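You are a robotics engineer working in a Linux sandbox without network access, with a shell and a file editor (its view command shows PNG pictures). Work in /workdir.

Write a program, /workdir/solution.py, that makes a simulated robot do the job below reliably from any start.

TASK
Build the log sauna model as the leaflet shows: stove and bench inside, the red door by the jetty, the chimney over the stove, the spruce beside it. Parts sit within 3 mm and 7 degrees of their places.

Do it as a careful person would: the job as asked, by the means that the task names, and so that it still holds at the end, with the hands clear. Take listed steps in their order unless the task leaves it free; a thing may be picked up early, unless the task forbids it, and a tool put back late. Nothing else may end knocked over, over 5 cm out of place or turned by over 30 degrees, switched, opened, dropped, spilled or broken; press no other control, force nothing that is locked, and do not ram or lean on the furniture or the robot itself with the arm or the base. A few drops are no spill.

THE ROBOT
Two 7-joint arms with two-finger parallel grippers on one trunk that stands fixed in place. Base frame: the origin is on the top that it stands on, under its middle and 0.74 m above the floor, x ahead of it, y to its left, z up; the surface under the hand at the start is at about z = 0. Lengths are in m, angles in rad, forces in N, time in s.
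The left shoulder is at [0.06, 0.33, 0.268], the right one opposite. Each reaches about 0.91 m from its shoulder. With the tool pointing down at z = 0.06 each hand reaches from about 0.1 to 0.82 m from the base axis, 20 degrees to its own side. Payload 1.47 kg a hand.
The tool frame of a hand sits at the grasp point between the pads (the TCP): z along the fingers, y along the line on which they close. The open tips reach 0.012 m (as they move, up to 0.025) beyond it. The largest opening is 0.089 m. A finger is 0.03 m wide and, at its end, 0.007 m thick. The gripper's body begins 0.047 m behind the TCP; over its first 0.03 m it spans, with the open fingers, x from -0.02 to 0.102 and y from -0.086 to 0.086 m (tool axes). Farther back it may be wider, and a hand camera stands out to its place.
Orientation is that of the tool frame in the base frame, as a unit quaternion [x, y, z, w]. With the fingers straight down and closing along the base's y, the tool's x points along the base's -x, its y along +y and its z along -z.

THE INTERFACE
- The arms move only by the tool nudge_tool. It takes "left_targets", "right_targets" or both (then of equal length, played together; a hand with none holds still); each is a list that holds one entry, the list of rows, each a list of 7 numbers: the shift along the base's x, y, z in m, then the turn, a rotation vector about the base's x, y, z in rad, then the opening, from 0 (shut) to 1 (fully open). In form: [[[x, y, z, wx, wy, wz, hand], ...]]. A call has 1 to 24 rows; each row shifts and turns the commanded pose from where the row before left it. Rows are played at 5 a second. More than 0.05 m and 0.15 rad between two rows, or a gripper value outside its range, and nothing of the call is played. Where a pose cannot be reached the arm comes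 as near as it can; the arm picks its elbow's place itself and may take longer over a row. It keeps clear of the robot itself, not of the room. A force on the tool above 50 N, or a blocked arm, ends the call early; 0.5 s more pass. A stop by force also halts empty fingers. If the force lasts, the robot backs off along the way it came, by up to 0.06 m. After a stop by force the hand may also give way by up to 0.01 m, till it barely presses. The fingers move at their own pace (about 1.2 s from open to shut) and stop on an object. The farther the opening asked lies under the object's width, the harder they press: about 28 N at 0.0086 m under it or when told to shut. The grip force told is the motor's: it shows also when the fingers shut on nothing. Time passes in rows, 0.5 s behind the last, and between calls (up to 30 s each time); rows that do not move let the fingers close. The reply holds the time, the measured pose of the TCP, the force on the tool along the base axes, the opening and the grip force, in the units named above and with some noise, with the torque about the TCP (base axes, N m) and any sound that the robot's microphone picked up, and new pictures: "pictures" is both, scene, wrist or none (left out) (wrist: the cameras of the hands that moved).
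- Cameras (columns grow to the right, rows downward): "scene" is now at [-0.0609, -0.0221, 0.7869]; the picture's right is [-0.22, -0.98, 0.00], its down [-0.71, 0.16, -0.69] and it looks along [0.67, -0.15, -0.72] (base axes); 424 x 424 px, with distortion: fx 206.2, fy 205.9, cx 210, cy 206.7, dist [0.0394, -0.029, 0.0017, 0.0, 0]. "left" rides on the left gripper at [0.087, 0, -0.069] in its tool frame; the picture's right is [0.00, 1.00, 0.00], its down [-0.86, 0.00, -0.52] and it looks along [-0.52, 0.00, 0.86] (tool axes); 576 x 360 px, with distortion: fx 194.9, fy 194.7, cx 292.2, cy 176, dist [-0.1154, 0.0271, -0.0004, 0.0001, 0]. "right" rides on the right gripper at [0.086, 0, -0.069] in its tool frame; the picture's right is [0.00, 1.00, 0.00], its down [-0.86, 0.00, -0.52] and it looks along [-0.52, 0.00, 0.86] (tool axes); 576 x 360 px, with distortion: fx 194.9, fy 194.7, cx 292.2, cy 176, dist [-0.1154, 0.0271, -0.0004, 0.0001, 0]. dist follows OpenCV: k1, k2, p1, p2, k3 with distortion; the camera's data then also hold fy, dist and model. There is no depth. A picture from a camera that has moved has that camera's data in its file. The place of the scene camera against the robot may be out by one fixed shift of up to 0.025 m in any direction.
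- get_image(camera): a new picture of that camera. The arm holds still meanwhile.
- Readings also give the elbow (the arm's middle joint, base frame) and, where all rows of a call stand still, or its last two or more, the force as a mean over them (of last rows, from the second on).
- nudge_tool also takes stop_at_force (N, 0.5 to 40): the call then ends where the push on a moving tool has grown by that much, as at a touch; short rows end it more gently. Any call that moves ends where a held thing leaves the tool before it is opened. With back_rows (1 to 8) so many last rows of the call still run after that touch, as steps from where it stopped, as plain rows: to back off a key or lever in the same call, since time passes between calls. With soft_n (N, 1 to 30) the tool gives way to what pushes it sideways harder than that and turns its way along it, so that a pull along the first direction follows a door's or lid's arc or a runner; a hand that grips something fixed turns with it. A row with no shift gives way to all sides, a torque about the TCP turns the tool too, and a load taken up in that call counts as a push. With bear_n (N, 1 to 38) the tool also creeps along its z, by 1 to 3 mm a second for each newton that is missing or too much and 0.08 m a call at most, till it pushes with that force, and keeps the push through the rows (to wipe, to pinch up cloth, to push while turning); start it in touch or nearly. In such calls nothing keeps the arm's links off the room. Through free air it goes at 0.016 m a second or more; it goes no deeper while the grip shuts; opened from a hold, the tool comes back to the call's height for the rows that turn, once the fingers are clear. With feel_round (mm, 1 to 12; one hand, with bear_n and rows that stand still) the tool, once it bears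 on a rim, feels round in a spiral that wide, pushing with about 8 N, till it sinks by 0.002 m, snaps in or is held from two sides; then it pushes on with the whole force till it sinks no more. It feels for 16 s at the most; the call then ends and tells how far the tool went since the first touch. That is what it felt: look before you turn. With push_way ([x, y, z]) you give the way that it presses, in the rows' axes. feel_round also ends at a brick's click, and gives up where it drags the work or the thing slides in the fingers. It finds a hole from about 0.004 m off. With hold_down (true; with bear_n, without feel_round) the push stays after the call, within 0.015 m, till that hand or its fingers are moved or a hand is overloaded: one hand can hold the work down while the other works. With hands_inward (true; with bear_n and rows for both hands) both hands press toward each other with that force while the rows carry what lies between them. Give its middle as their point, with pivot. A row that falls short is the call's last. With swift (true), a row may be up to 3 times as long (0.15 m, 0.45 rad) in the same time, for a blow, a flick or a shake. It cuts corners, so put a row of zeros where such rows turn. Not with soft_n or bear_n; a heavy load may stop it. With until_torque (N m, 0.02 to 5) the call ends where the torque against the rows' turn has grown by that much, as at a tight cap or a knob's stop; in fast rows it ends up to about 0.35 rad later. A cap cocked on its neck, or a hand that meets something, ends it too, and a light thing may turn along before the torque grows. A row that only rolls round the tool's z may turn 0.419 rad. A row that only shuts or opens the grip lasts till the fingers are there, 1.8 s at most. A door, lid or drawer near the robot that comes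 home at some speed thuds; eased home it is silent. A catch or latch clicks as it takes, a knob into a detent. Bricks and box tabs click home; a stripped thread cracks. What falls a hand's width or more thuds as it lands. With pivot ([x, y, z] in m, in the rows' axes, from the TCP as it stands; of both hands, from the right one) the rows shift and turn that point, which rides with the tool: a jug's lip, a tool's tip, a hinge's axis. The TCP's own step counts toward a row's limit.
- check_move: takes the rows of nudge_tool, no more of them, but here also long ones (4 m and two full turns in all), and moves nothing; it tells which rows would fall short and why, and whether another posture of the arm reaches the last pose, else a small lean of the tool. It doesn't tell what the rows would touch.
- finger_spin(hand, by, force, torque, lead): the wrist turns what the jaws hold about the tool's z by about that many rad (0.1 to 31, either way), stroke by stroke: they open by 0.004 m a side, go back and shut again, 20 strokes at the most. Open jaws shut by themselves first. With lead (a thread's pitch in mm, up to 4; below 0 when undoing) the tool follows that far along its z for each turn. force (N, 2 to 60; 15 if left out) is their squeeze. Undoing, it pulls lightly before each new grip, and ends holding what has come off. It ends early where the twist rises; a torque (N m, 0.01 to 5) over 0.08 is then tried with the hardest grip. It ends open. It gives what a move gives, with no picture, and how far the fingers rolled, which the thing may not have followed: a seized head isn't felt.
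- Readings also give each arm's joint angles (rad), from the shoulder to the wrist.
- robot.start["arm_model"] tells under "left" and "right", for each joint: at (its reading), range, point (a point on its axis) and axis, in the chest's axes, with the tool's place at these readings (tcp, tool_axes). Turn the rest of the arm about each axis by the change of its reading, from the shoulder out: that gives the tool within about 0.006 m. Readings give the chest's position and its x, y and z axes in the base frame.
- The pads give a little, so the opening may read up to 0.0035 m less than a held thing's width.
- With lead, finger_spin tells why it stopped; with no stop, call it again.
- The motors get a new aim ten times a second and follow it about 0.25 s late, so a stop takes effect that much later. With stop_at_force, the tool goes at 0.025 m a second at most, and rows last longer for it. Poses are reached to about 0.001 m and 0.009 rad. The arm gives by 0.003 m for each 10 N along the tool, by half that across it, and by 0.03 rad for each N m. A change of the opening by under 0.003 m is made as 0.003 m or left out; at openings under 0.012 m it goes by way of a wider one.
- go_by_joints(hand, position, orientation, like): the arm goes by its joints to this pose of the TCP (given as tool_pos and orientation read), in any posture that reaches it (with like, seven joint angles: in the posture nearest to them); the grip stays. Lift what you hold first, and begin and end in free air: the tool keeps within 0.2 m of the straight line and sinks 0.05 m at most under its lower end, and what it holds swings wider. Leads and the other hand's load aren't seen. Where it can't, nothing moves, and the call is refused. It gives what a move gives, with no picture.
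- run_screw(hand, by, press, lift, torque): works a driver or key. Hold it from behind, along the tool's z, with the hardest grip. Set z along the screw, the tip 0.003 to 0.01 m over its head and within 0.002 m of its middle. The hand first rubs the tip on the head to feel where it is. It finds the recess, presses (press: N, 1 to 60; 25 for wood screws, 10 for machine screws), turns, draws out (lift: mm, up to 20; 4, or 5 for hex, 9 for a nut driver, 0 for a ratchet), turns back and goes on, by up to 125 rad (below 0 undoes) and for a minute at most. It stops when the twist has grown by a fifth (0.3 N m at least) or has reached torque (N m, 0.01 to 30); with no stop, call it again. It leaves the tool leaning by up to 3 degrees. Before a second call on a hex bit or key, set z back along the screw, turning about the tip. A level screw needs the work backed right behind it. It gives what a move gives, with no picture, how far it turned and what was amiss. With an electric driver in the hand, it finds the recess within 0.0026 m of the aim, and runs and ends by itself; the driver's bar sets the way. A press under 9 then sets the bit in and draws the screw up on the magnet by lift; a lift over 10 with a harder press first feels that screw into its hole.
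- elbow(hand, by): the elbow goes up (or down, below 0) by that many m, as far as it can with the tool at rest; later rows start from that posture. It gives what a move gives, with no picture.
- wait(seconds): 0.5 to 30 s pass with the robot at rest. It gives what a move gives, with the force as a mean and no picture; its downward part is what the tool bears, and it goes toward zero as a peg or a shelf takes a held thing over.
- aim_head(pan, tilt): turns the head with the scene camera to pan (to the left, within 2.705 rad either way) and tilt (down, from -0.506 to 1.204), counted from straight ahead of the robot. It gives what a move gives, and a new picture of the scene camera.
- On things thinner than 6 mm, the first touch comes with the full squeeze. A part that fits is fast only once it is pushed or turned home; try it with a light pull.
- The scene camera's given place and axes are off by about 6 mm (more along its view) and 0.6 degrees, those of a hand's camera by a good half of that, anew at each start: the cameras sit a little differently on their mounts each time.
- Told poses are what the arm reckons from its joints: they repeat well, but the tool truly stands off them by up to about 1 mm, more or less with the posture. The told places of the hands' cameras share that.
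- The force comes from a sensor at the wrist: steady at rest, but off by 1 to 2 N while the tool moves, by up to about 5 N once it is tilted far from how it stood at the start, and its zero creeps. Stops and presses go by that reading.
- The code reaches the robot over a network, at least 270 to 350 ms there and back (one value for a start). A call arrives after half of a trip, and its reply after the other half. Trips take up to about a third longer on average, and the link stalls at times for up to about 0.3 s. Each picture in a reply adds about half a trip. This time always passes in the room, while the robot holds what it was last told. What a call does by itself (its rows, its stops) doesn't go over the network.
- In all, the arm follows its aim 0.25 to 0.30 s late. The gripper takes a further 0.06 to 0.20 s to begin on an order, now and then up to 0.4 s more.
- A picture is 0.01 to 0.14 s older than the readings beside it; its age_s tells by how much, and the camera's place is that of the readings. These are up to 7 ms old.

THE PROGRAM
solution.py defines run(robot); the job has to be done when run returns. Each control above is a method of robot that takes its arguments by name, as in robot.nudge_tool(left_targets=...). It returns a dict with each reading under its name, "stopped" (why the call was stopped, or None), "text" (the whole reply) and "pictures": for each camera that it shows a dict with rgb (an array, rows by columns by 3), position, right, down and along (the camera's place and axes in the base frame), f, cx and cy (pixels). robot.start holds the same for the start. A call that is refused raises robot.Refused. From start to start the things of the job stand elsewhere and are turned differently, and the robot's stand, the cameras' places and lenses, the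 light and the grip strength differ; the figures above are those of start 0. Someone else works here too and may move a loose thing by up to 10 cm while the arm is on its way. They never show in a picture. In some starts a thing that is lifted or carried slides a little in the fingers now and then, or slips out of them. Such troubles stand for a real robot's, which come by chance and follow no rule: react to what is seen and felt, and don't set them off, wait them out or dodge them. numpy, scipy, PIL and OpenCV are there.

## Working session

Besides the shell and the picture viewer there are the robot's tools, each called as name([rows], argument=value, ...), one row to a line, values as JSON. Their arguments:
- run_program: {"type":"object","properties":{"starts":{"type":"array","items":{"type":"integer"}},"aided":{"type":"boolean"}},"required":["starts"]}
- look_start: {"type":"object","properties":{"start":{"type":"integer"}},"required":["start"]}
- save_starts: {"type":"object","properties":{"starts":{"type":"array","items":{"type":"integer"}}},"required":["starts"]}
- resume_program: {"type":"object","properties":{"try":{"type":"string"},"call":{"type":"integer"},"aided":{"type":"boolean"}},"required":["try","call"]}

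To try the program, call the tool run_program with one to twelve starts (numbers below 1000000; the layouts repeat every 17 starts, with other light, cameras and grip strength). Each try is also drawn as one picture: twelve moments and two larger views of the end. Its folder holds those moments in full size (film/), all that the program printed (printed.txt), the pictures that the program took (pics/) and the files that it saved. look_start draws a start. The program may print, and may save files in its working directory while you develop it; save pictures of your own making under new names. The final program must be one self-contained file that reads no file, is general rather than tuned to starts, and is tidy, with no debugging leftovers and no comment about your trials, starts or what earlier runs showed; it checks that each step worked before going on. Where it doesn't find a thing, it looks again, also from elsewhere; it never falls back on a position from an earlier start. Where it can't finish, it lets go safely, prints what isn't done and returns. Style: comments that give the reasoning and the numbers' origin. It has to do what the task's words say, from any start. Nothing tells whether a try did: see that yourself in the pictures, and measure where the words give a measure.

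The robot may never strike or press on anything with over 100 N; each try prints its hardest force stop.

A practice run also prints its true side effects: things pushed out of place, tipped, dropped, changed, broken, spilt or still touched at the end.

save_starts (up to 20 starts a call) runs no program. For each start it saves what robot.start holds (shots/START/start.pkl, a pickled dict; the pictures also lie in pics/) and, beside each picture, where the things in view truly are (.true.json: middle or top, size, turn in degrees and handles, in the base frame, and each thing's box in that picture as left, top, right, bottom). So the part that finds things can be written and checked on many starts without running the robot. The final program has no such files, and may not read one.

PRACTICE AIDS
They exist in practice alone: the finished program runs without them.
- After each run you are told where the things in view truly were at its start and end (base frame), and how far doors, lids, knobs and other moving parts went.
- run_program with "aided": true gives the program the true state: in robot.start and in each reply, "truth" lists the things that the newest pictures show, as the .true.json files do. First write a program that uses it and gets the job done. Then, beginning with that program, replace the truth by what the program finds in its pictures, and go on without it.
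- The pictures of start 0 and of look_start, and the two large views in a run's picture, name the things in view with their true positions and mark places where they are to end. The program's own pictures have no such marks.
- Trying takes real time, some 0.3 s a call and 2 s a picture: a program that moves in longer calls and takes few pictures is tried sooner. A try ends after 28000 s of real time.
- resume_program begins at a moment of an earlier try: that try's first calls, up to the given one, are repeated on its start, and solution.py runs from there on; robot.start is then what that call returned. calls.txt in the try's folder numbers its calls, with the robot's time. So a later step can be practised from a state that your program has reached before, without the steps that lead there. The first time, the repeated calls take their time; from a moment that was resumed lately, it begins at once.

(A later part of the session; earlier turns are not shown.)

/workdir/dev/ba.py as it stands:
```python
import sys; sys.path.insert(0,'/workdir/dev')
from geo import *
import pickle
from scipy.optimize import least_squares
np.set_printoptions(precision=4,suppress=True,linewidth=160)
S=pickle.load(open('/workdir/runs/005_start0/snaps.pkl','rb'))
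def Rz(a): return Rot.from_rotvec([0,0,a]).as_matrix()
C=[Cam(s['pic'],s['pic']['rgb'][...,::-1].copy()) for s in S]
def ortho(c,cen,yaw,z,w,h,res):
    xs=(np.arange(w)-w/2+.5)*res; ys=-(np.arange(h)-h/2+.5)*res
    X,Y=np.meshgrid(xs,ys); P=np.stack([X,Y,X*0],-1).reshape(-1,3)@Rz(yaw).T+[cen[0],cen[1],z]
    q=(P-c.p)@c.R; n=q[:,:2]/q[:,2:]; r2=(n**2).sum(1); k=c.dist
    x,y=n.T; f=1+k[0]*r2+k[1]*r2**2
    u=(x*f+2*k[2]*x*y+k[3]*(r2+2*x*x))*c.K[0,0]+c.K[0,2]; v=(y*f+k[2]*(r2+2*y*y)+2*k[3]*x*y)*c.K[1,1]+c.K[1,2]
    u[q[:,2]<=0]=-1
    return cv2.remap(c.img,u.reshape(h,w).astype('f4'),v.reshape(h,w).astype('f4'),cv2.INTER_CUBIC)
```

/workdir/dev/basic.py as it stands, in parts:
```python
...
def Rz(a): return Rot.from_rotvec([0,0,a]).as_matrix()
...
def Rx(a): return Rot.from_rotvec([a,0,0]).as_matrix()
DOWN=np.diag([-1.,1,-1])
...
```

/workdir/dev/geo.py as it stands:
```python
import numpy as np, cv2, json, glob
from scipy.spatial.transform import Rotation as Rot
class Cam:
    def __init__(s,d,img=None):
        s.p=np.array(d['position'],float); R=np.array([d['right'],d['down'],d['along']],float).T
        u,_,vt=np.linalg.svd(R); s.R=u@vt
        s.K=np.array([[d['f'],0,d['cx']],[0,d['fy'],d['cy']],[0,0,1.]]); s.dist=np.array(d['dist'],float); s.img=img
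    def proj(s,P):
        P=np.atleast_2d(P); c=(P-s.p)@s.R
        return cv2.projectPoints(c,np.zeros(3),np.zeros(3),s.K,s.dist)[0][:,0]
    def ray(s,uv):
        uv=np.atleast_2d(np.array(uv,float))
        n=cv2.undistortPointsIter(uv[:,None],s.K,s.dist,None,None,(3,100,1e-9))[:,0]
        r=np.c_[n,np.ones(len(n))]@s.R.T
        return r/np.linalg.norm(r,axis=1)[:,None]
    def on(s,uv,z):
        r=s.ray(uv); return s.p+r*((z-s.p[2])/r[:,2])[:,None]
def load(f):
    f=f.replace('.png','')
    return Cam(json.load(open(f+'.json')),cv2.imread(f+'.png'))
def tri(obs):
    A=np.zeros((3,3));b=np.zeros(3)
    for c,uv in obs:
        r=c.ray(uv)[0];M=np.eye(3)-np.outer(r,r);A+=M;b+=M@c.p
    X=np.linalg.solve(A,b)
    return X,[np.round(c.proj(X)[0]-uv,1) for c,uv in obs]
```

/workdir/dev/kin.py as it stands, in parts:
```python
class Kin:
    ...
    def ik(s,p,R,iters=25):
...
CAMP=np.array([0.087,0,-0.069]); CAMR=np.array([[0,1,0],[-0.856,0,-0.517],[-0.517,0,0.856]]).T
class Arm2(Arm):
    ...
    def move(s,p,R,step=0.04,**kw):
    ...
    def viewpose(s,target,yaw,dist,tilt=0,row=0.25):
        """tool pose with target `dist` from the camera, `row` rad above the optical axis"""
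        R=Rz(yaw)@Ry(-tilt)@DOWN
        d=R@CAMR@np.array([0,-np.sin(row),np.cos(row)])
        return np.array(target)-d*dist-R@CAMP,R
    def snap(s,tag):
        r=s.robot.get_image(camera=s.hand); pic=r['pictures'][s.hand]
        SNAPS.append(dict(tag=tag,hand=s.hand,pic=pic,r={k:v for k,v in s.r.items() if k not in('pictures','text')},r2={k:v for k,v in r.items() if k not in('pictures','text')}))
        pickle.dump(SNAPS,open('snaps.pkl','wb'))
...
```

```bash
cd /workdir; mkdir -p src; cat > src/10_geometry.py <<'E'
import itertools

import cv2
import numpy as np
from scipy.spatial import ConvexHull
from scipy.spatial.transform import Rotation

MM = 1e-3
UP = np.array([0.0, 0.0, 1.0])


# ---------------------------------------------------------------------------
# Poses (4 x 4 matrices) and convex bodies
# ---------------------------------------------------------------------------

def pose(position=(0, 0, 0), rotation=np.eye(3)):
    T = np.eye(4)
    T[:3, :3], T[:3, 3] = rotation, position
    return T


def turn(x=0.0, y=0.0, z=0.0):
    """Rotation matrix of a rotation vector."""
    return Rotation.from_rotvec([x, y, z]).as_matrix()


def inverse(T):
    return pose(-T[:3, 3] @ T[:3, :3], T[:3, :3].T)


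def apply(T, points):
    return np.asarray(points) @ T[:3, :3].T + T[:3, 3]


def shifted(T, shift):
    return pose(T[:3, 3] + shift, T[:3, :3])


def twisted(T, twist):
    """T shifted by twist[:3] and turned by twist[3:] about its own origin (base axes)."""
    return pose(T[:3, 3] + twist[:3], turn(*twist[3:]) @ T[:3, :3])


def twist_between(A, B):
    """The twist that takes pose A to pose B."""
    return np.r_[B[:3, 3] - A[:3, 3], Rotation.from_matrix(B[:3, :3] @ A[:3, :3].T).as_rotvec()]


def gap(A, B):
    """Distance and angle between two poses."""
    twist = twist_between(A, B)
    return np.linalg.norm(twist[:3]), np.linalg.norm(twist[3:])


def unit(v):
    return v / (np.linalg.norm(v, axis=-1, keepdims=True) + 1e-12)


def yaw_of(T):
    return np.arctan2(T[1, 0], T[0, 0])


class Solid:
    """A convex body of one colour, from its corner points in mm."""

    def __init__(self, points, colour):
        points = np.array(points, float) * MM
        hull = ConvexHull(points)
        self.colour = colour
        self.corners = points[hull.vertices]
        _, first = np.unique(np.round(hull.equations, 5) + 0.0, axis=0, return_index=True)
        self.planes = hull.equations[first]
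        on_plane = np.abs(self.corners @ self.planes[:, :3].T + self.planes[:, 3]) < 1e-6
        self.edges = []
        for a, b in itertools.combinations(range(len(self.corners)), 2):
            faces = np.flatnonzero(on_plane[a] & on_plane[b])
            if len(faces) == 2:
                self.edges.append((self.corners[a], self.corners[b], *self.planes[faces, :3]))


def box(x0, x1, y0, y1, z0, z1, colour):
    return Solid(list(itertools.product((x0, x1), (y0, y1), (z0, z1))), colour)


def prism(outline, start, end, colour, axis=0):
    """An outline drawn out along the given axis."""
    return Solid([np.insert(np.array(p, float), axis, s) for p in outline for s in (start, end)], colour)


class Shape:
    """A union of solids, with points along the edges that a camera can see on it."""

    def __init__(self, solids, spacing=2.5 * MM):
        self.solids = solids
        self.corners = np.vstack([s.corners for s in solids])
        self.low, self.high = self.corners.min(0), self.corners.max(0)
        self.middle = (self.low + self.high) / 2
        self.radius = np.linalg.norm(self.corners - self.middle, axis=1).max()
        most = max(len(s.planes) for s in solids)
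        self.planes = np.array([np.resize(s.planes, (most, 4)) for s in solids])
        self._sample_edges(spacing)

    def depths(self, points):
        """Distance of points outside each solid (below 0: inside), as its planes tell it."""
        flat = self.planes.reshape(-1, 4)
        heights = np.asarray(points) @ flat[:, :3].T + flat[:, 3]
        return heights.reshape(*heights.shape[:-1], *self.planes.shape[:2]).max(-1)

    def _sample_edges(self, spacing):
        rows = []
        for solid in self.solids:
            for a, b, n1, n2 in solid.edges:
                count = max(1, round(np.linalg.norm(b - a) / spacing))
                rows += [(a + (b - a) * (k + 0.5) / count, unit(b - a), n1, n2) for k in range(count)]
        point, along, n1, n2 = np.array(rows).transpose(1, 0, 2)
        # A small circle round the edge tells a true edge from a buried one
        # and from a flush joint between solids of one colour.
        angles = (np.arange(36) + 0.5) * np.pi / 18
        ring = np.cos(angles)[:, None] * n1[:, None] + np.sin(angles)[:, None] * np.cross(along, n1)[:, None]
        depth = np.array([self.depths(point + 0.05 * MM * ring[:, k]) for k in range(36)]).transpose(1, 0, 2)
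        filled = depth.min(2) < 0
        names = sorted({s.colour for s in self.solids})
        colour = np.array([names.index(s.colour) for s in self.solids])[depth.argmin(2)]
        rim = filled & ~(np.roll(filled, 1, 1) & np.roll(filled, -1, 1))
        two_colours = np.where(rim, colour, -1).max(1) > np.where(rim, colour, 99).min(1)
        keep = (filled.sum(1) < 36) & ((np.abs(filled.sum(1) - 18) > 1) | two_colours)
        _, first = np.unique(np.round(point / (0.6 * spacing)) + 0.0, axis=0, return_index=True)
        self.point, self.along, self.n1, self.n2 = point[keep], along[keep], n1[keep], n2[keep]
        self.convex = filled.sum(1)[keep] < 17
        self.outward = unit(-(ring * filled[..., None]).sum(1))[keep]

    def hides(self, points, eye):
        """Which of the points (own frame) lie behind this shape for the eye."""
        flat = self.planes.reshape(-1, 4)
        ray = eye - points
        off = self.middle - points
        near = np.linalg.norm(np.cross(off, unit(ray)), axis=1) < self.radius
        hidden = np.zeros(len(points), bool)
        if near.any():
            size = (-1, *self.planes.shape[:2])
            height = (points[near] @ flat[:, :3].T + flat[:, 3]).reshape(size)
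            rate = (ray[near] @ flat[:, :3].T).reshape(size) + 1e-12
            t = -height / rate
            enter = np.where(rate < 0, t, 0).max(2)
            leave = np.where(rate > 0, t, 1).min(2)
            hidden[near] = (enter < leave).any(1)
        return hidden
E
sed -i '/_, first = np.unique(np.round(point/d' src/10_geometry.py
python3 - <<'E'
exec(open('dev/ba.py').read())
for i in range(0,36,2):
    im=S[i]['pic']['rgb'].astype(float); a=im[:230].reshape(-1,3); l=a.mean(1); sat=(a.max(1)-a.min(1))/(l+1)
    m=(sat<0.12)&(l>110)
    print(i,np.median(a[m],0),np.percentile(l[m],[20,80]),m.mean().round(2),im[330:355,230:350].mean((0,1)).round(),im[240:260,185:205].mean((0,1)).round())
for k in range(17):
  st=pickle.load(open(f'shots/{k}/start.pkl','rb'))
  o=[]
  for h in ('left','right'):
    im=st['pictures'][h]['rgb'].astype(float); a=im[:200].reshape(-1,3); l=a.mean(1); sat=(a.max(1)-a.min(1))/(l+1)
    m=(sat<0.2)&(l>100); b=im[330:355,230:350]
    o+=[np.median(a[m],0),b.mean((0,1)).round(),round(float((b-cv2.GaussianBlur(b,(0,0),2)).std()),1)]
  print(k,*o)
E
```

```text
0 [130. 126. 119.] [115.     134.6667] 0.13 [143. 135. 125.] [26. 24. 20.]
2 [162. 158. 148.] [143.6667 161.    ] 0.42 [142. 136. 125.] [34. 30. 26.]
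4 [163. 159. 149.] [136.3333 162.3333] 0.35 [149. 142. 131.] [34. 31. 27.]
6 [147. 143. 134.] [119.     158.6667] 0.19 [180. 168. 156.] [36. 32. 28.]
8 [148. 144. 135.] [127.     149.3333] 0.22 [126. 122. 111.] [33. 30. 25.]
10 [144. 140. 131.] [124. 152.] 0.39 [144. 135. 124.] [29. 26. 20.]
12 [156. 153. 143.] [127.     155.3333] 0.38 [165. 155. 142.] [35. 32. 28.]
14 [163. 159. 149.] [141.3333 167.    ] 0.36 [133. 126. 115.] [33. 28. 23.]
16 [149. 144. 135.] [134. 149.] 0.2 [154. 145. 134.] [32. 28. 24.]
18 [150. 146. 136.] [128.     167.6667] 0.3 [148. 138. 124.] [34. 30. 26.]
20 [161. 156. 146.] [121.3333 163.6667] 0.28 [120. 113. 102.] [32. 28. 24.]
22 [175. 170. 159.] [150.     181.6667] 0.22 [132. 123. 112.] [33. 29. 25.]
24 [134. 130. 122.] [117.3333 160.6667] 0.14 [130. 123. 110.] [30. 26. 22.]
26 [161. 157. 147.] [142.6667 168.3333] 0.31 [128. 122. 112.] [28. 26. 23.]
28 [166. 162. 152.] [148.     166.3333] 0.11 [171. 161. 152.] [36. 33. 30.]
30 [155. 151. 141.] [139.6667 154.3333] 0.43 [180. 170. 160.] [33. 30. 27.]
32 [175. 170. 160.] [159.6667 174.    ] 0.26 [160. 153. 143.] [35. 32. 29.]
34 [181. 176. 166.] [151.     183.3333] 0.33 [153. 144. 131.] [35. 32. 28.]
0 [168. 168. 158.] [161. 154. 147.] 2.8 [149. 144. 132.] [161. 151. 141.] 1.2
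1 [163. 164. 157.] [144. 145. 136.] 7.4 [153. 154. 148.] [167. 164. 158.] 0.9
2 [175. 176. 171.] [183. 177. 173.] 0.8 [193. 184. 175.] [177. 165. 157.] 4.2
3 [131. 133. 124.] [140. 137. 130.] 0.8 [151. 148. 142.] [134. 130. 123.] 4.8
4 [180. 178. 174.] [174. 164. 162.] 1.0 [191. 177. 168.] [168. 150. 137.] 5.1
5 [190. 184. 182.] [177. 164. 163.] 1.9 [142. 143. 144.] [164. 160. 159.] 0.9
6 [157. 162. 159.] [158. 157. 155.] 3.6 [151. 160. 158.] [158. 161. 159.] 0.7
7 [131. 129. 124.] [130. 124. 120.] 2.6 [167. 157. 150.] [162. 148. 141.] 2.1
8 [138. 146. 148.] [153. 156. 160.] 1.6 [145. 147. 146.] [153. 151. 147.] 5.6
9 [133. 136. 133.] [153. 151. 149.] 4.0 [171. 172. 168.] [121. 123. 110.] 7.8
10 [138. 139. 133.] [149. 145. 139.] 1.9 [144. 144. 140.] [147. 143. 138.] 1.7
11 [148. 152. 148.] [146. 144. 141.] 3.2 [155. 152. 144.] [135. 128. 120.] 5.4
12 [159. 156. 148.] [148. 143. 131.] 8.3 [159. 158. 149.] [137. 131. 117.] 6.8
13 [145. 149. 141.] [148. 146. 140.] 3.0 [185. 181. 168.] [197. 188. 176.] 0.8
14 [150. 149. 146.] [160. 154. 151.] 3.0 [168. 168. 170.] [159. 154. 156.] 1.1
15 [170. 170. 166.] [171. 166. 163.] 1.4 [155. 154. 149.] [117. 117. 106.] 4.5
16 [153. 144. 136.] [168. 154. 146.] 0.7 [155. 153. 148.] [130. 128. 117.] 5.2
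```

```bash
cd /workdir; cat > dev/fit0.py <<'E'
exec(open('/workdir/src/10_geometry.py').read())
import pickle
from scipy.optimize import least_squares
np.set_printoptions(precision=3,suppress=True,linewidth=170)
class V:
    def __init__(s,snap,mode='cam'):
        p=snap['pic']; s.rgb=p['rgb']; s.img=p['rgb'].astype('f4'); h=snap['hand']; s.hand=h; r=snap['r']; s.tag=snap['tag']; s.r=r
        s.tool=pose(r[h+'_tool_pos'],Rotation.from_quat(r[h+'_orientation']).as_matrix())
        s.told=pose(p['position'],Rotation.from_matrix(np.array([p['right'],p['down'],p['along']]).T).as_matrix())
        if mode=='tool': s.told[:3,3]=apply(s.tool,[0.087,0,-0.069])
        s.f=np.array([p['f'],p['fy']]); s.c=np.array([p['cx'],p['cy']]); s.k=p['dist']; s.T=s.told.copy()
        m=np.ones((360,576),'u1')
        cv2.fillPoly(m,[np.array([[195,208],[220,208],[228,245],[210,305],[372,305],[350,245],[358,208],[382,208],[410,265],[445,280],[575,350],[575,360],[0,360],[0,350],[135,280],[165,265]])],0)
        m[:3]=0;m[:,:3]=0;m[:,-3:]=0
        s.free=m
    def mount(s,x): s.T=s.told@pose(x[:3]*MM,turn(*(x[3:6]*1e-3)))
    def proj(s,P):
        q=(P-s.T[:3,3])@s.T[:3,:3]; z=np.maximum(q[:,2],1e-3); x,y=q[:,0]/z,q[:,1]/z; r2=x*x+y*y; k=s.k; g=1+k[0]*r2+k[1]*r2*r2
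        return np.c_[x*g+2*k[2]*x*y+k[3]*(r2+2*x*x),y*g+k[2]*(r2+2*y*y)+2*k[3]*x*y]*s.f+s.c
    def ray(s,uv):
        K=np.array([[s.f[0],0,s.c[0]],[0,s.f[1],s.c[1]],[0,0,1]])
        n=cv2.undistortPointsIter(np.array(uv,float).reshape(-1,1,2),K,s.k,None,None,(3,100,1e-9))[:,0]
        return unit(np.c_[n,np.ones(len(n))]@s.T[:3,:3].T)
def visible(v,sh,T,others=()):
    eye=apply(inverse(T),v.T[:3,3]); P=apply(T,sh.point); uv=v.proj(P); iu=np.round(uv).astype(int)
    ok=(iu[:,0]>=0)&(iu[:,0]<576)&(iu[:,1]>=0)&(iu[:,1]<360)
    ok[ok]=v.free[iu[ok,1],iu[ok,0]]>0
    ok[ok]=~sh.hides(sh.point[ok]+0.15*MM*sh.outward[ok],eye)
    for s2,T2 in others:
        ok[ok]=~s2.hides(apply(inverse(T2),P[ok]),apply(inverse(T2),v.T[:3,3]))
    return np.flatnonzero(ok)
def match(v,P,A,reach):
    uv=v.proj(P); t=unit(v.proj(P+A*1e-4)-uv); n=t[:,::-1]*[1,-1]
    d=np.arange(-reach-1,reach+1.01,0.25)
    prof=0
    for s in (-1,0,1):
        g=(uv[:,None]+s*t[:,None]+d[:,None]*n[:,None]).astype('f4')
        prof=prof+cv2.remap(v.img,g[...,0],g[...,1],cv2.INTER_CUBIC)/3
    g=np.linalg.norm(prof[:,6:]-prof[:,:-6],axis=2); d=d[3:-3]
    peak=(g[:,1:-1]>=g[:,2:])&(g[:,1:-1]>g[:,:-2])
    sc=g[:,1:-1]*peak*np.exp(-0.5*(d[1:-1]/(0.7*reach))**2); k=sc.argmax(1)+1; i=np.arange(len(k))
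    a,b,c=g[i,k-1],g[i,k],g[i,k+1]
    off=d[k]+0.25*0.5*(a-c)/np.minimum(a-2*b+c,-1e-6)
    w=np.clip((b-6)/25,0,1)*(sc.max(1)>0)
    return uv+n*off[:,None],n,w
def overlay(v,items,sc=5,roi=None,gain=1.2):
    if roi is None:
        uv=np.vstack([v.proj(apply(T,s.corners)) for s,T in items]); lo=np.maximum(uv.min(0)-8,0).astype(int); hi=np.minimum(uv.max(0)+8,[575,359]).astype(int)
    else: lo,hi=np.array(roi[:2]),np.array(roi[2:])
    im=cv2.resize(np.clip(v.rgb[lo[1]:hi[1],lo[0]:hi[0],::-1]*gain,0,255).astype('u1'),None,fx=sc,fy=sc,interpolation=cv2.INTER_CUBIC)
    for s,T in items:
        i=visible(v,s,T,[o for o in items if o[0] is not s or o[1] is not T])
        for u in (v.proj(apply(T,s.point[i]))-lo+.5)*sc-.5: cv2.circle(im,tuple(np.round(u*16).astype(int)),14,(255,255,0),-1,cv2.LINE_AA,4)
    return im
def tile(ims,out,W=1900):
    rows=[];cur=[];x=0
    for im in ims:
        im=im[:,:W]
        if x+im.shape[1]>W: rows.append(cur);cur=[];x=0
        cur.append(im);x+=im.shape[1]
    rows.append(cur); o=[]
    for r in rows:
        h=max(i.shape[0] for i in r); a=np.zeros((h,W,3),'u1'); x=0
        for i in r: a[:i.shape[0],x:x+i.shape[1]]=i; x+=i.shape[1]
        o.append(a)
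    cv2.imwrite(out,np.vstack(o))
def param_fit(build,par,free,views,place,x0,reaches=(5,4,3,2,1.5,1.5),mounts=None,prior=None,verbose=True):
    """build(par)->Shape; place(x)->list of poses (one per copy); mounts(x) sets the cameras"""
    par=dict(par); x=np.array(x0,float)
    for reach in reaches:
        sh=build(par); D=[]
        if free:
            from scipy.spatial import cKDTree
            base=[ (a,b) for so in sh.solids for a,b,_,_ in so.edges]; A0=np.array(base)
            # each sample follows the edge it lies on
            dirs=unit(A0[:,1]-A0[:,0]); L=np.linalg.norm(A0[:,1]-A0[:,0],axis=1)
            rel=sh.point[:,None]-A0[None,:,0]; tt=(rel*dirs).sum(2); dist=np.linalg.norm(rel-tt[...,None]*dirs,axis=2)+(tt<0)+(tt>L); e=dist.argmin(1); fr=(tt[np.arange(len(e)),e]/L[e])[:,None]
            for k in free:
                p2=dict(par); p2[k]+=0.004; C2=np.array([c for so in build(p2).solids for c in so.corners]); tr=cKDTree(C2)
                da=(C2[tr.query(A0[:,0])[1]]-A0[:,0])/0.004; db=(C2[tr.query(A0[:,1])[1]]-A0[:,1])/0.004
                D.append(da[e]*(1-fr)+db[e]*fr)
        D=np.array(D).reshape(len(free),len(sh.point),3)
        if mounts: mounts(x)
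        obs=[]; Ts=place(x)
        for v in views:
            for j,T in enumerate(Ts):
                if np.linalg.norm(T[:3,3]-v.T[:3,3])>0.33: continue
                i=visible(v,sh,T,[(sh,T2) for T2 in Ts if T2 is not T])
                if len(i)<10: continue
                obs.append((v,j,i,*match(v,apply(T,sh.point[i]),sh.along[i]@T[:3,:3].T,reach)))
        def res(y):
            if mounts: mounts(y[:len(x)])
            Ts=place(y[:len(x)]); pts=sh.point+np.tensordot(y[len(x):],D,1)
            r=[((v.proj(apply(Ts[j],pts[i]))-uv)*n).sum(1)*w for v,j,i,uv,n,w in obs]
            return np.concatenate(r+[y[len(x):]*0.3]+([prior(y)] if prior else []))
        r=least_squares(res,np.r_[x,np.zeros(len(free))],loss='cauchy',f_scale=reach/5,max_nfev=8)
        x=r.x[:len(x)]
        for k,d in zip(free,r.x[len(x):]): par[k]+=d
        if mounts: mounts(x)
    if verbose: print('n',len(r.fun),'med',np.median(np.abs(r.fun[r.fun!=0])).round(3),'cost',round(r.cost,1),x,{k:round(float(par[k]),2) for k in free})
    return par,x
def octa(w,h,c,z0=0): return [(-w/2+c,z0),(w/2-c,z0),(w/2,z0+c),(w/2,z0+h-c),(w/2-c,z0+h),(-w/2+c,z0+h),(-w/2,z0+h-c),(-w/2,z0+c)]
def plinth(p):
    g=lambda *k:[p[a] for a in k]
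    top,fl,sd=g('top','fl','sd'); so=[box(-115,115,-90,90,2,sd,'red'),box(-115,115,-90,p['shore'],sd,top+p['wz'],'blue')]
    def holed(x0,x1,y0,y1,holes,z1,c):
        out=[];x=x0
        for a,b,u,w in holes:
            out+=[box(x,a,y0,y1,sd,z1,c),box(a,b,y0,u,sd,z1,c),box(a,b,w,y1,sd,z1,c)];x=b
        return out+[box(x,x1,y0,y1,sd,z1,c)]
    h=lambda n:(p[n+'x']-p[n+'w']/2,p[n+'x']+p[n+'w']/2,p[n+'y']-p[n+'l']/2,p[n+'y']+p[n+'l']/2)
    xa,xb=p['cx']-p['sx'],p['cx']+p['sx']
    so+=holed(-115,115,p['shore'],90,[(xa,xb,p['fy0'],p['fy1']),h('t')],top,'green')
    so+=holed(xa,xb,p['fy0'],p['fy1'],[h('b'),h('s')],fl,'pale')
    so+=[box(p['px0'],p['px1'],p['py0'],p['py1'],top,p['pz'],'wood'),box(p['jx0'],p['jx1'],p['jy0'],p['py0'],top,p['jz'],'wood')]
    w,c,t=p['w']/2,p['c'],p['st']; cy=p['cy']
    for x in (xa,xb):
        o=[(x-w,top),(x+w,top),(x+w,t-p['cz']),(x+w-c,t),(x-w+c,t),(x-w,t-p['cz'])]
        e,a,b=p['L']/2,p['ny']+p['nw']/2,p['ny']-p['nw']/2
        for y0,y1 in((-e,-a),(-b,b),(a,e)): so.append(prism(o,cy+y0,cy+y1,'wood',1))
        for y0,y1 in((-a,-b),(b,a)): so.append(box(x-p['ww']/2,x+p['ww']/2,cy+y0,cy+y1,top,p['nz'],'wood'))
    return Shape(so)
PL=dict(top=20,fl=20.3,sd=13,shore=-62,wz=0.2,cx=-22,sx=63,cy=20,fy0=-30,fy1=69,tx=92,tw=21,ty=31,tl=21,bx=-54,bw=27,by=20,bl=45,sx_=0,px0=-57,px1=13,py0=-51,py1=-33,pz=23,jx0=-33,jx1=-11,jy0=-88,jz=22.5,w=14,c=3,cz=3,st=30.5,L=120,ny=43,nw=16,ww=13,nz=25.5)
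E
sed -i "s/h('b'),h('s')/h('b'),h('o')/; s/sx_=0/ox=14,ow=23,oy=20,ol=23/" dev/fit0.py
cat > dev/m1.py <<'E'
exec(open('/workdir/dev/fit0.py').read())
S=pickle.load(open('runs/005_start0/snaps.pkl','rb'))
for mode in ('cam','tool'):
    views=[V(s,mode) for s in S[:13]]
    def mounts(x):
        for v in views: v.mount(x[3:9])
    place=lambda x:[pose([0.486+x[0]*MM,-0.16+x[1]*MM,x[9]*MM],turn(z=np.radians(87+x[2])))]
    m0=np.array([0.0067,0.0032,-0.0053])@views[0].tool[:3,:3].T@views[0].told[:3,:3]*1000
    x=np.r_[0,0,0,m0,0,0,0,0]
    par,x=param_fit(plinth,PL,[],views,place,x,(7,6,5,4,3),mounts,prior=lambda y:y[9:10]*10)
    fr=[k for k in PL if k not in('wz','top')]
    par,x=param_fit(plinth,par,fr,views,place,x,(3,2,1.5,1.5,1.2),mounts)
    if mode=='cam':
        sh=plinth(par); tile([overlay(views[i],[(sh,place(x)[0])],4) for i in (7,12)],'v/a.png'); pickle.dump((par,x),open('dev/pl.pkl','wb'))
E
time python3 dev/m1.py
```

```text
n 20418 med 0.509 cost 3064.8 [ 0.148 -1.283 -0.266  2.959 -3.067 -8.634 -8.723 -0.232  4.895  0.002] {}
n 20741 med 0.157 cost 377.3 [-0.171 -1.149 -0.345  3.106 -6.382 -2.548 -7.868 -0.669  4.34  -6.61 ] {'fl': 20.01, 'sd': 12.31, 'shore': -61.96, 'cx': -21.99, 'sx': 62.15, 'cy': 17.9, 'fy0': -31.18, 'fy1': 67.13, 'tx': 92.07, 'tw': 20.89, 'ty': 29.92, 'tl': 20.89, 'bx': -55.04, 'bw': 26.85, 'by': 17.95, 'bl': 44.83, 'ox': 13.09, 'ow': 22.77, 'oy': 17.94, 'ol': 22.76, 'px0': -55.94, 'px1': 11.96, 'py0': -51.47, 'py1': -34.16, 'pz': 22.71, 'jx0': -32.83, 'jx1': -11.05, 'jy0': -88.3, 'jz': 22.34, 'w': 14.09, 'c': 2.0, 'cz': 2.32, 'st': 29.98, 'L': 120.17, 'ny': 41.96, 'nw': 15.2, 'ww': 13.9, 'nz': 23.71}
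n 20521 med 0.524 cost 3048.5 [  0.618   0.139  -0.076   3.535  13.073 -34.135  -7.675  -2.954   0.478  30.16 ] {}
n 20698 med 0.194 cost 441.2 [  0.09    0.325  -0.264   3.699   5.63  -21.333  -7.85   -3.47    1.947  15.919] {'fl': 20.06, 'sd': 12.86, 'shore': -61.99, 'cx': -21.96, 'sx': 62.0, 'cy': 17.91, 'fy0': -31.18, 'fy1': 67.22, 'tx': 91.94, 'tw': 20.92, 'ty': 29.92, 'tl': 20.87, 'bx': -55.04, 'bw': 26.73, 'by': 17.95, 'bl': 44.8, 'ox': 13.06, 'ow': 22.67, 'oy': 17.96, 'ol': 22.81, 'px0': -55.88, 'px1': 11.95, 'py0': -51.48, 'py1': -34.15, 'pz': 22.68, 'jx0': -32.79, 'jx1': -11.0, 'jy0': -88.23, 'jz': 22.48, 'w': 14.1, 'c': 2.04, 'cz': 2.18, 'st': 30.15, 'L': 120.21, 'ny': 41.98, 'nw': 15.14, 'ww': 14.01, 'nz': 24.0}
real	3m43.710s
user	5m54.841s
sys	0m4.717s
```

View /workdir/v/a.png

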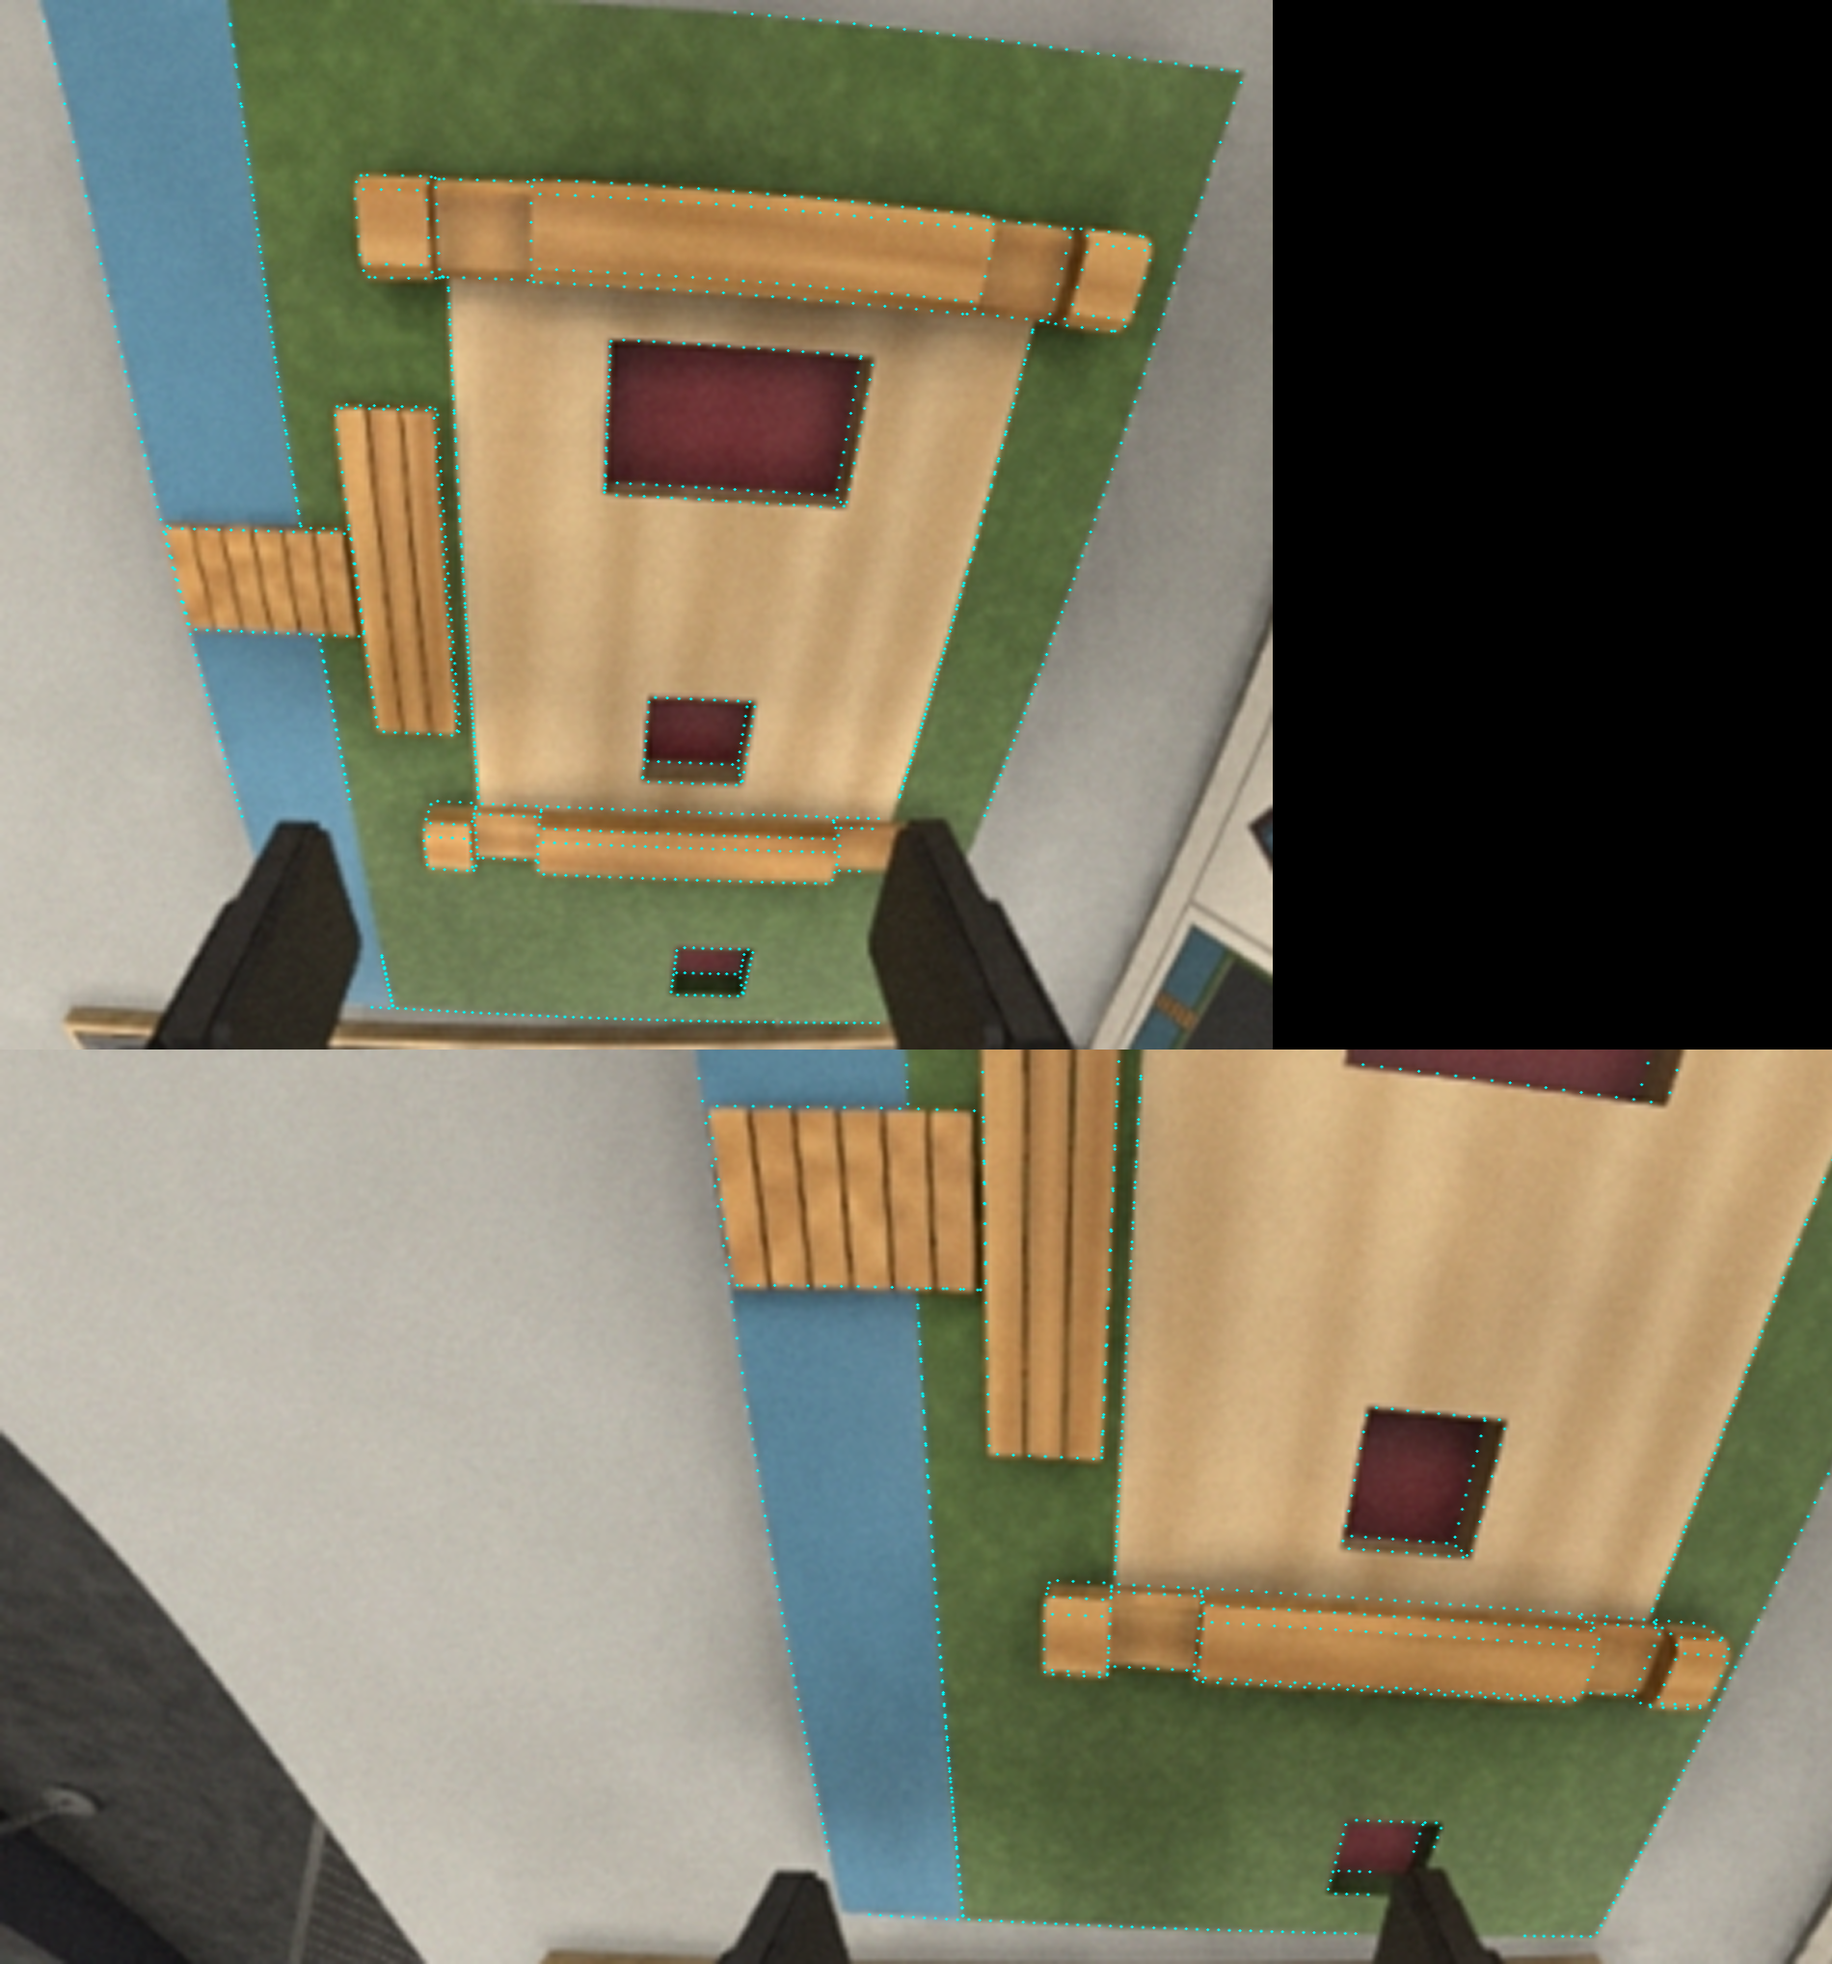

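```bash
cd /workdir
cat dev/basic.py dev/kin.py > solution.py; cat >> solution.py <<'E'
def jmove(A,p,R):
    q,e=A.k.ik(p,R); q=q[0]; t0=A.r['clock']
    try:
        A.r=A.robot.go_by_joints(hand=A.hand,position=[float(x) for x in p],orientation=[float(x) for x in Rot.from_matrix(R).as_quat()],like=[float(x) for x in q])
    except A.robot.Refused as ex:
        print('REFUSED',A.hand,np.round(p,3),np.round(q,2),e,ex); return False
    print(A.hand,'jm',np.round(p,3),'err',np.round((A.p-p)*1000,1),np.round(Rot.from_matrix(R@A.R.T).as_rotvec(),3),A.r[A.hand+'_joint angles'],np.round(q,2),A.r['clock'],A.r['stopped'])
    return True
def grip(A,g):
    A.grip=g; A.r=A.robot.nudge_tool(**{A.hand+'_targets':[[[0,0,0,0,0,0,g]]]})
    print('grip',g,A.r[A.hand+'_opening'],A.r[A.hand+'_finger_force'],A.r['clock'],A.p)
def run(robot):
    R=Arm2(robot,'right'); L=Arm2(robot,'left')
    def snap(A,tag):
        A.r=robot.wait(seconds=0.5); A.snap(tag)
    jmove(R,[0.45,-0.55,0.3],Rz(2)@DOWN)
    for y in (100,150,200,250):
        p,Q=L.viewpose([0.486,-0.16,0.02],np.radians(y),0.22,0.0,0.0)
        if jmove(L,p,Q): L.snap('lplinth')
    for y in (-70,-110):
        p,Q=L.viewpose([0.486,-0.16,0.02],np.radians(y),0.22,0.45,0.0)
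        if jmove(L,p,Q): L.snap('lplinth')
    jmove(L,[0.39,0.26,0.2],Rz(3.14)@DOWN)
    for y in (90,140,190,240,280):
        p,Q=L.viewpose([0.39,0.25,0.015],np.radians(y),0.14,0.0,0.0); p[2]=0.07
        if jmove(L,p,Q): L.snap('spruce')
    for y in (180,240):
        p,Q=L.viewpose([0.385,0.03,0.03],np.radians(y),0.16,0.35,0.0); p[2]=max(p[2],0.095)
        if jmove(L,p,Q): L.snap('chim')
    jmove(L,[0.5,0.35,0.15],Rz(3.14)@DOWN)
    for g in (1,0.75,0.5,0.3,0.16,0.0):
        grip(L,g); snap(L,'own')
    grip(L,1)
    # left camera looks at the right gripper
    H=np.array([0.47,-0.02,0.2])
    def lview(tgt,d,tilt=0.8):
        p,Q=L.viewpose(tgt,np.radians(-90),d,tilt,0.0); return jmove(L,p,Q)
    lview(H+[0,0,0.06],0.26)
    for y in (180,90,270):
        jmove(R,H,Rz(np.radians(y))@DOWN)
        for g in ((1,0.5,0.16) if y!=180 else (1,0.16)):
            grip(R,g); snap(L,'grip%d'%y)
    grip(R,0.5); jmove(R,H,Rz(np.radians(90))@DOWN); lview(H+[0,0,0.01],0.16); snap(L,'finger')
    jmove(R,H+[0,-0.01,0],Rz(np.radians(180))@DOWN); snap(L,'finger')
    def show(name,c,yaw,w,z,d,zc):
        lview(H+[0,0,zc],d+0.08)
        Q=Rz(np.radians(yaw))@DOWN; c=np.array(c)
        jmove(R,[*c,0.2],Q); grip(R,(w+0.025)/0.089)
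        R.move([*c,z+0.04],Q); R.snap('pre'+name); R.move([*c,z],Q,step=0.01,stop_at_force=5); grip(R,0); print(R.r['right_force']); p0=R.p
        R.move([*c,0.2],Q); R.snap('held'+name); print(name,R.r['right_force'],R.r['right_opening'])
        jmove(R,H,Rz(np.radians(180))@DOWN); lview(H+[0,0,zc],d); snap(L,name)
        jmove(R,H,Rz(np.radians(130))@DOWN); snap(L,name)
        jmove(R,H+[0,-0.03*(w<0.02),0],Rz(np.radians(90))@DOWN); snap(L,name)
        jmove(R,H+[0,-0.01,0.01],Rx(0.9)@Rz(np.radians(170))@DOWN); snap(L,name)
        lview(H+[0,0,zc],d+0.08)
        jmove(R,[*c,0.2],Q); R.move([*c,z+0.01],Q); R.move(p0,Q,step=0.005,stop_at_force=5); grip(R,(w+0.025)/0.089); R.move([*c,0.2],Q)
    show('stove',[0.671,-0.539],182,0.022,0.04,0.15,-0.015)
    show('bench',[0.621,-0.489],103,0.044,0.04,0.15,-0.015)
    show('log',[0.555,-0.377],91,0.014,0.033,0.16,-0.015)
    show('gable',[0.463,-0.379],91,0.014,0.045,0.16,-0.015)
    show('roof',[0.39,-0.572],88,0.014,0.078,0.24,-0.035)
    print(robot.elbow(hand='right',by=0.1)['text'])
E
python3 - <<'E'
exec(open('solution.py').read())
np.set_printoptions(precision=3,suppress=True)
st=pickle.load(open('shots/0/start.pkl','rb'))
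class Rb: start=st
L=Arm2(Rb,'left');R=Arm2(Rb,'right')
for d in (0.15,0.26,0.32):
  p,Q=L.viewpose([0.47,-0.02,0.19],np.radians(-90),d,0.8,0); print(p,Q[:,2],p+Q@CAMP,L.k.ik(p,Q))
print(R.k.ik([0.47,-0.02,0.19],Rx(0.9)@Rz(np.radians(170))@DOWN),(Rx(0.9)@DOWN)[:,2])
E
```

```text
[0.47  0.016 0.238] [ 0.    -0.717 -0.697] [0.47  0.126 0.224] (array([[ 0.42 , -0.023,  0.   ,  2.222,  1.032,  0.868,  1.317]]), array([0.]))
[0.47  0.123 0.263] [ 0.    -0.717 -0.697] [0.47  0.233 0.249] (array([[ 0.138, -0.147,  0.   ,  2.268,  0.919,  1.105,  1.237]]), array([0.]))
[0.47  0.182 0.276] [ 0.    -0.717 -0.697] [0.47  0.292 0.262] (array([[-0.025, -0.17 ,  0.   ,  2.242,  0.858,  1.246,  1.181]]), array([0.]))
(array([[ 0.387,  0.069,  0.   ,  2.276,  1.254,  0.869, -0.346]]), array([0.])) [ 0.     0.783 -0.622]
```

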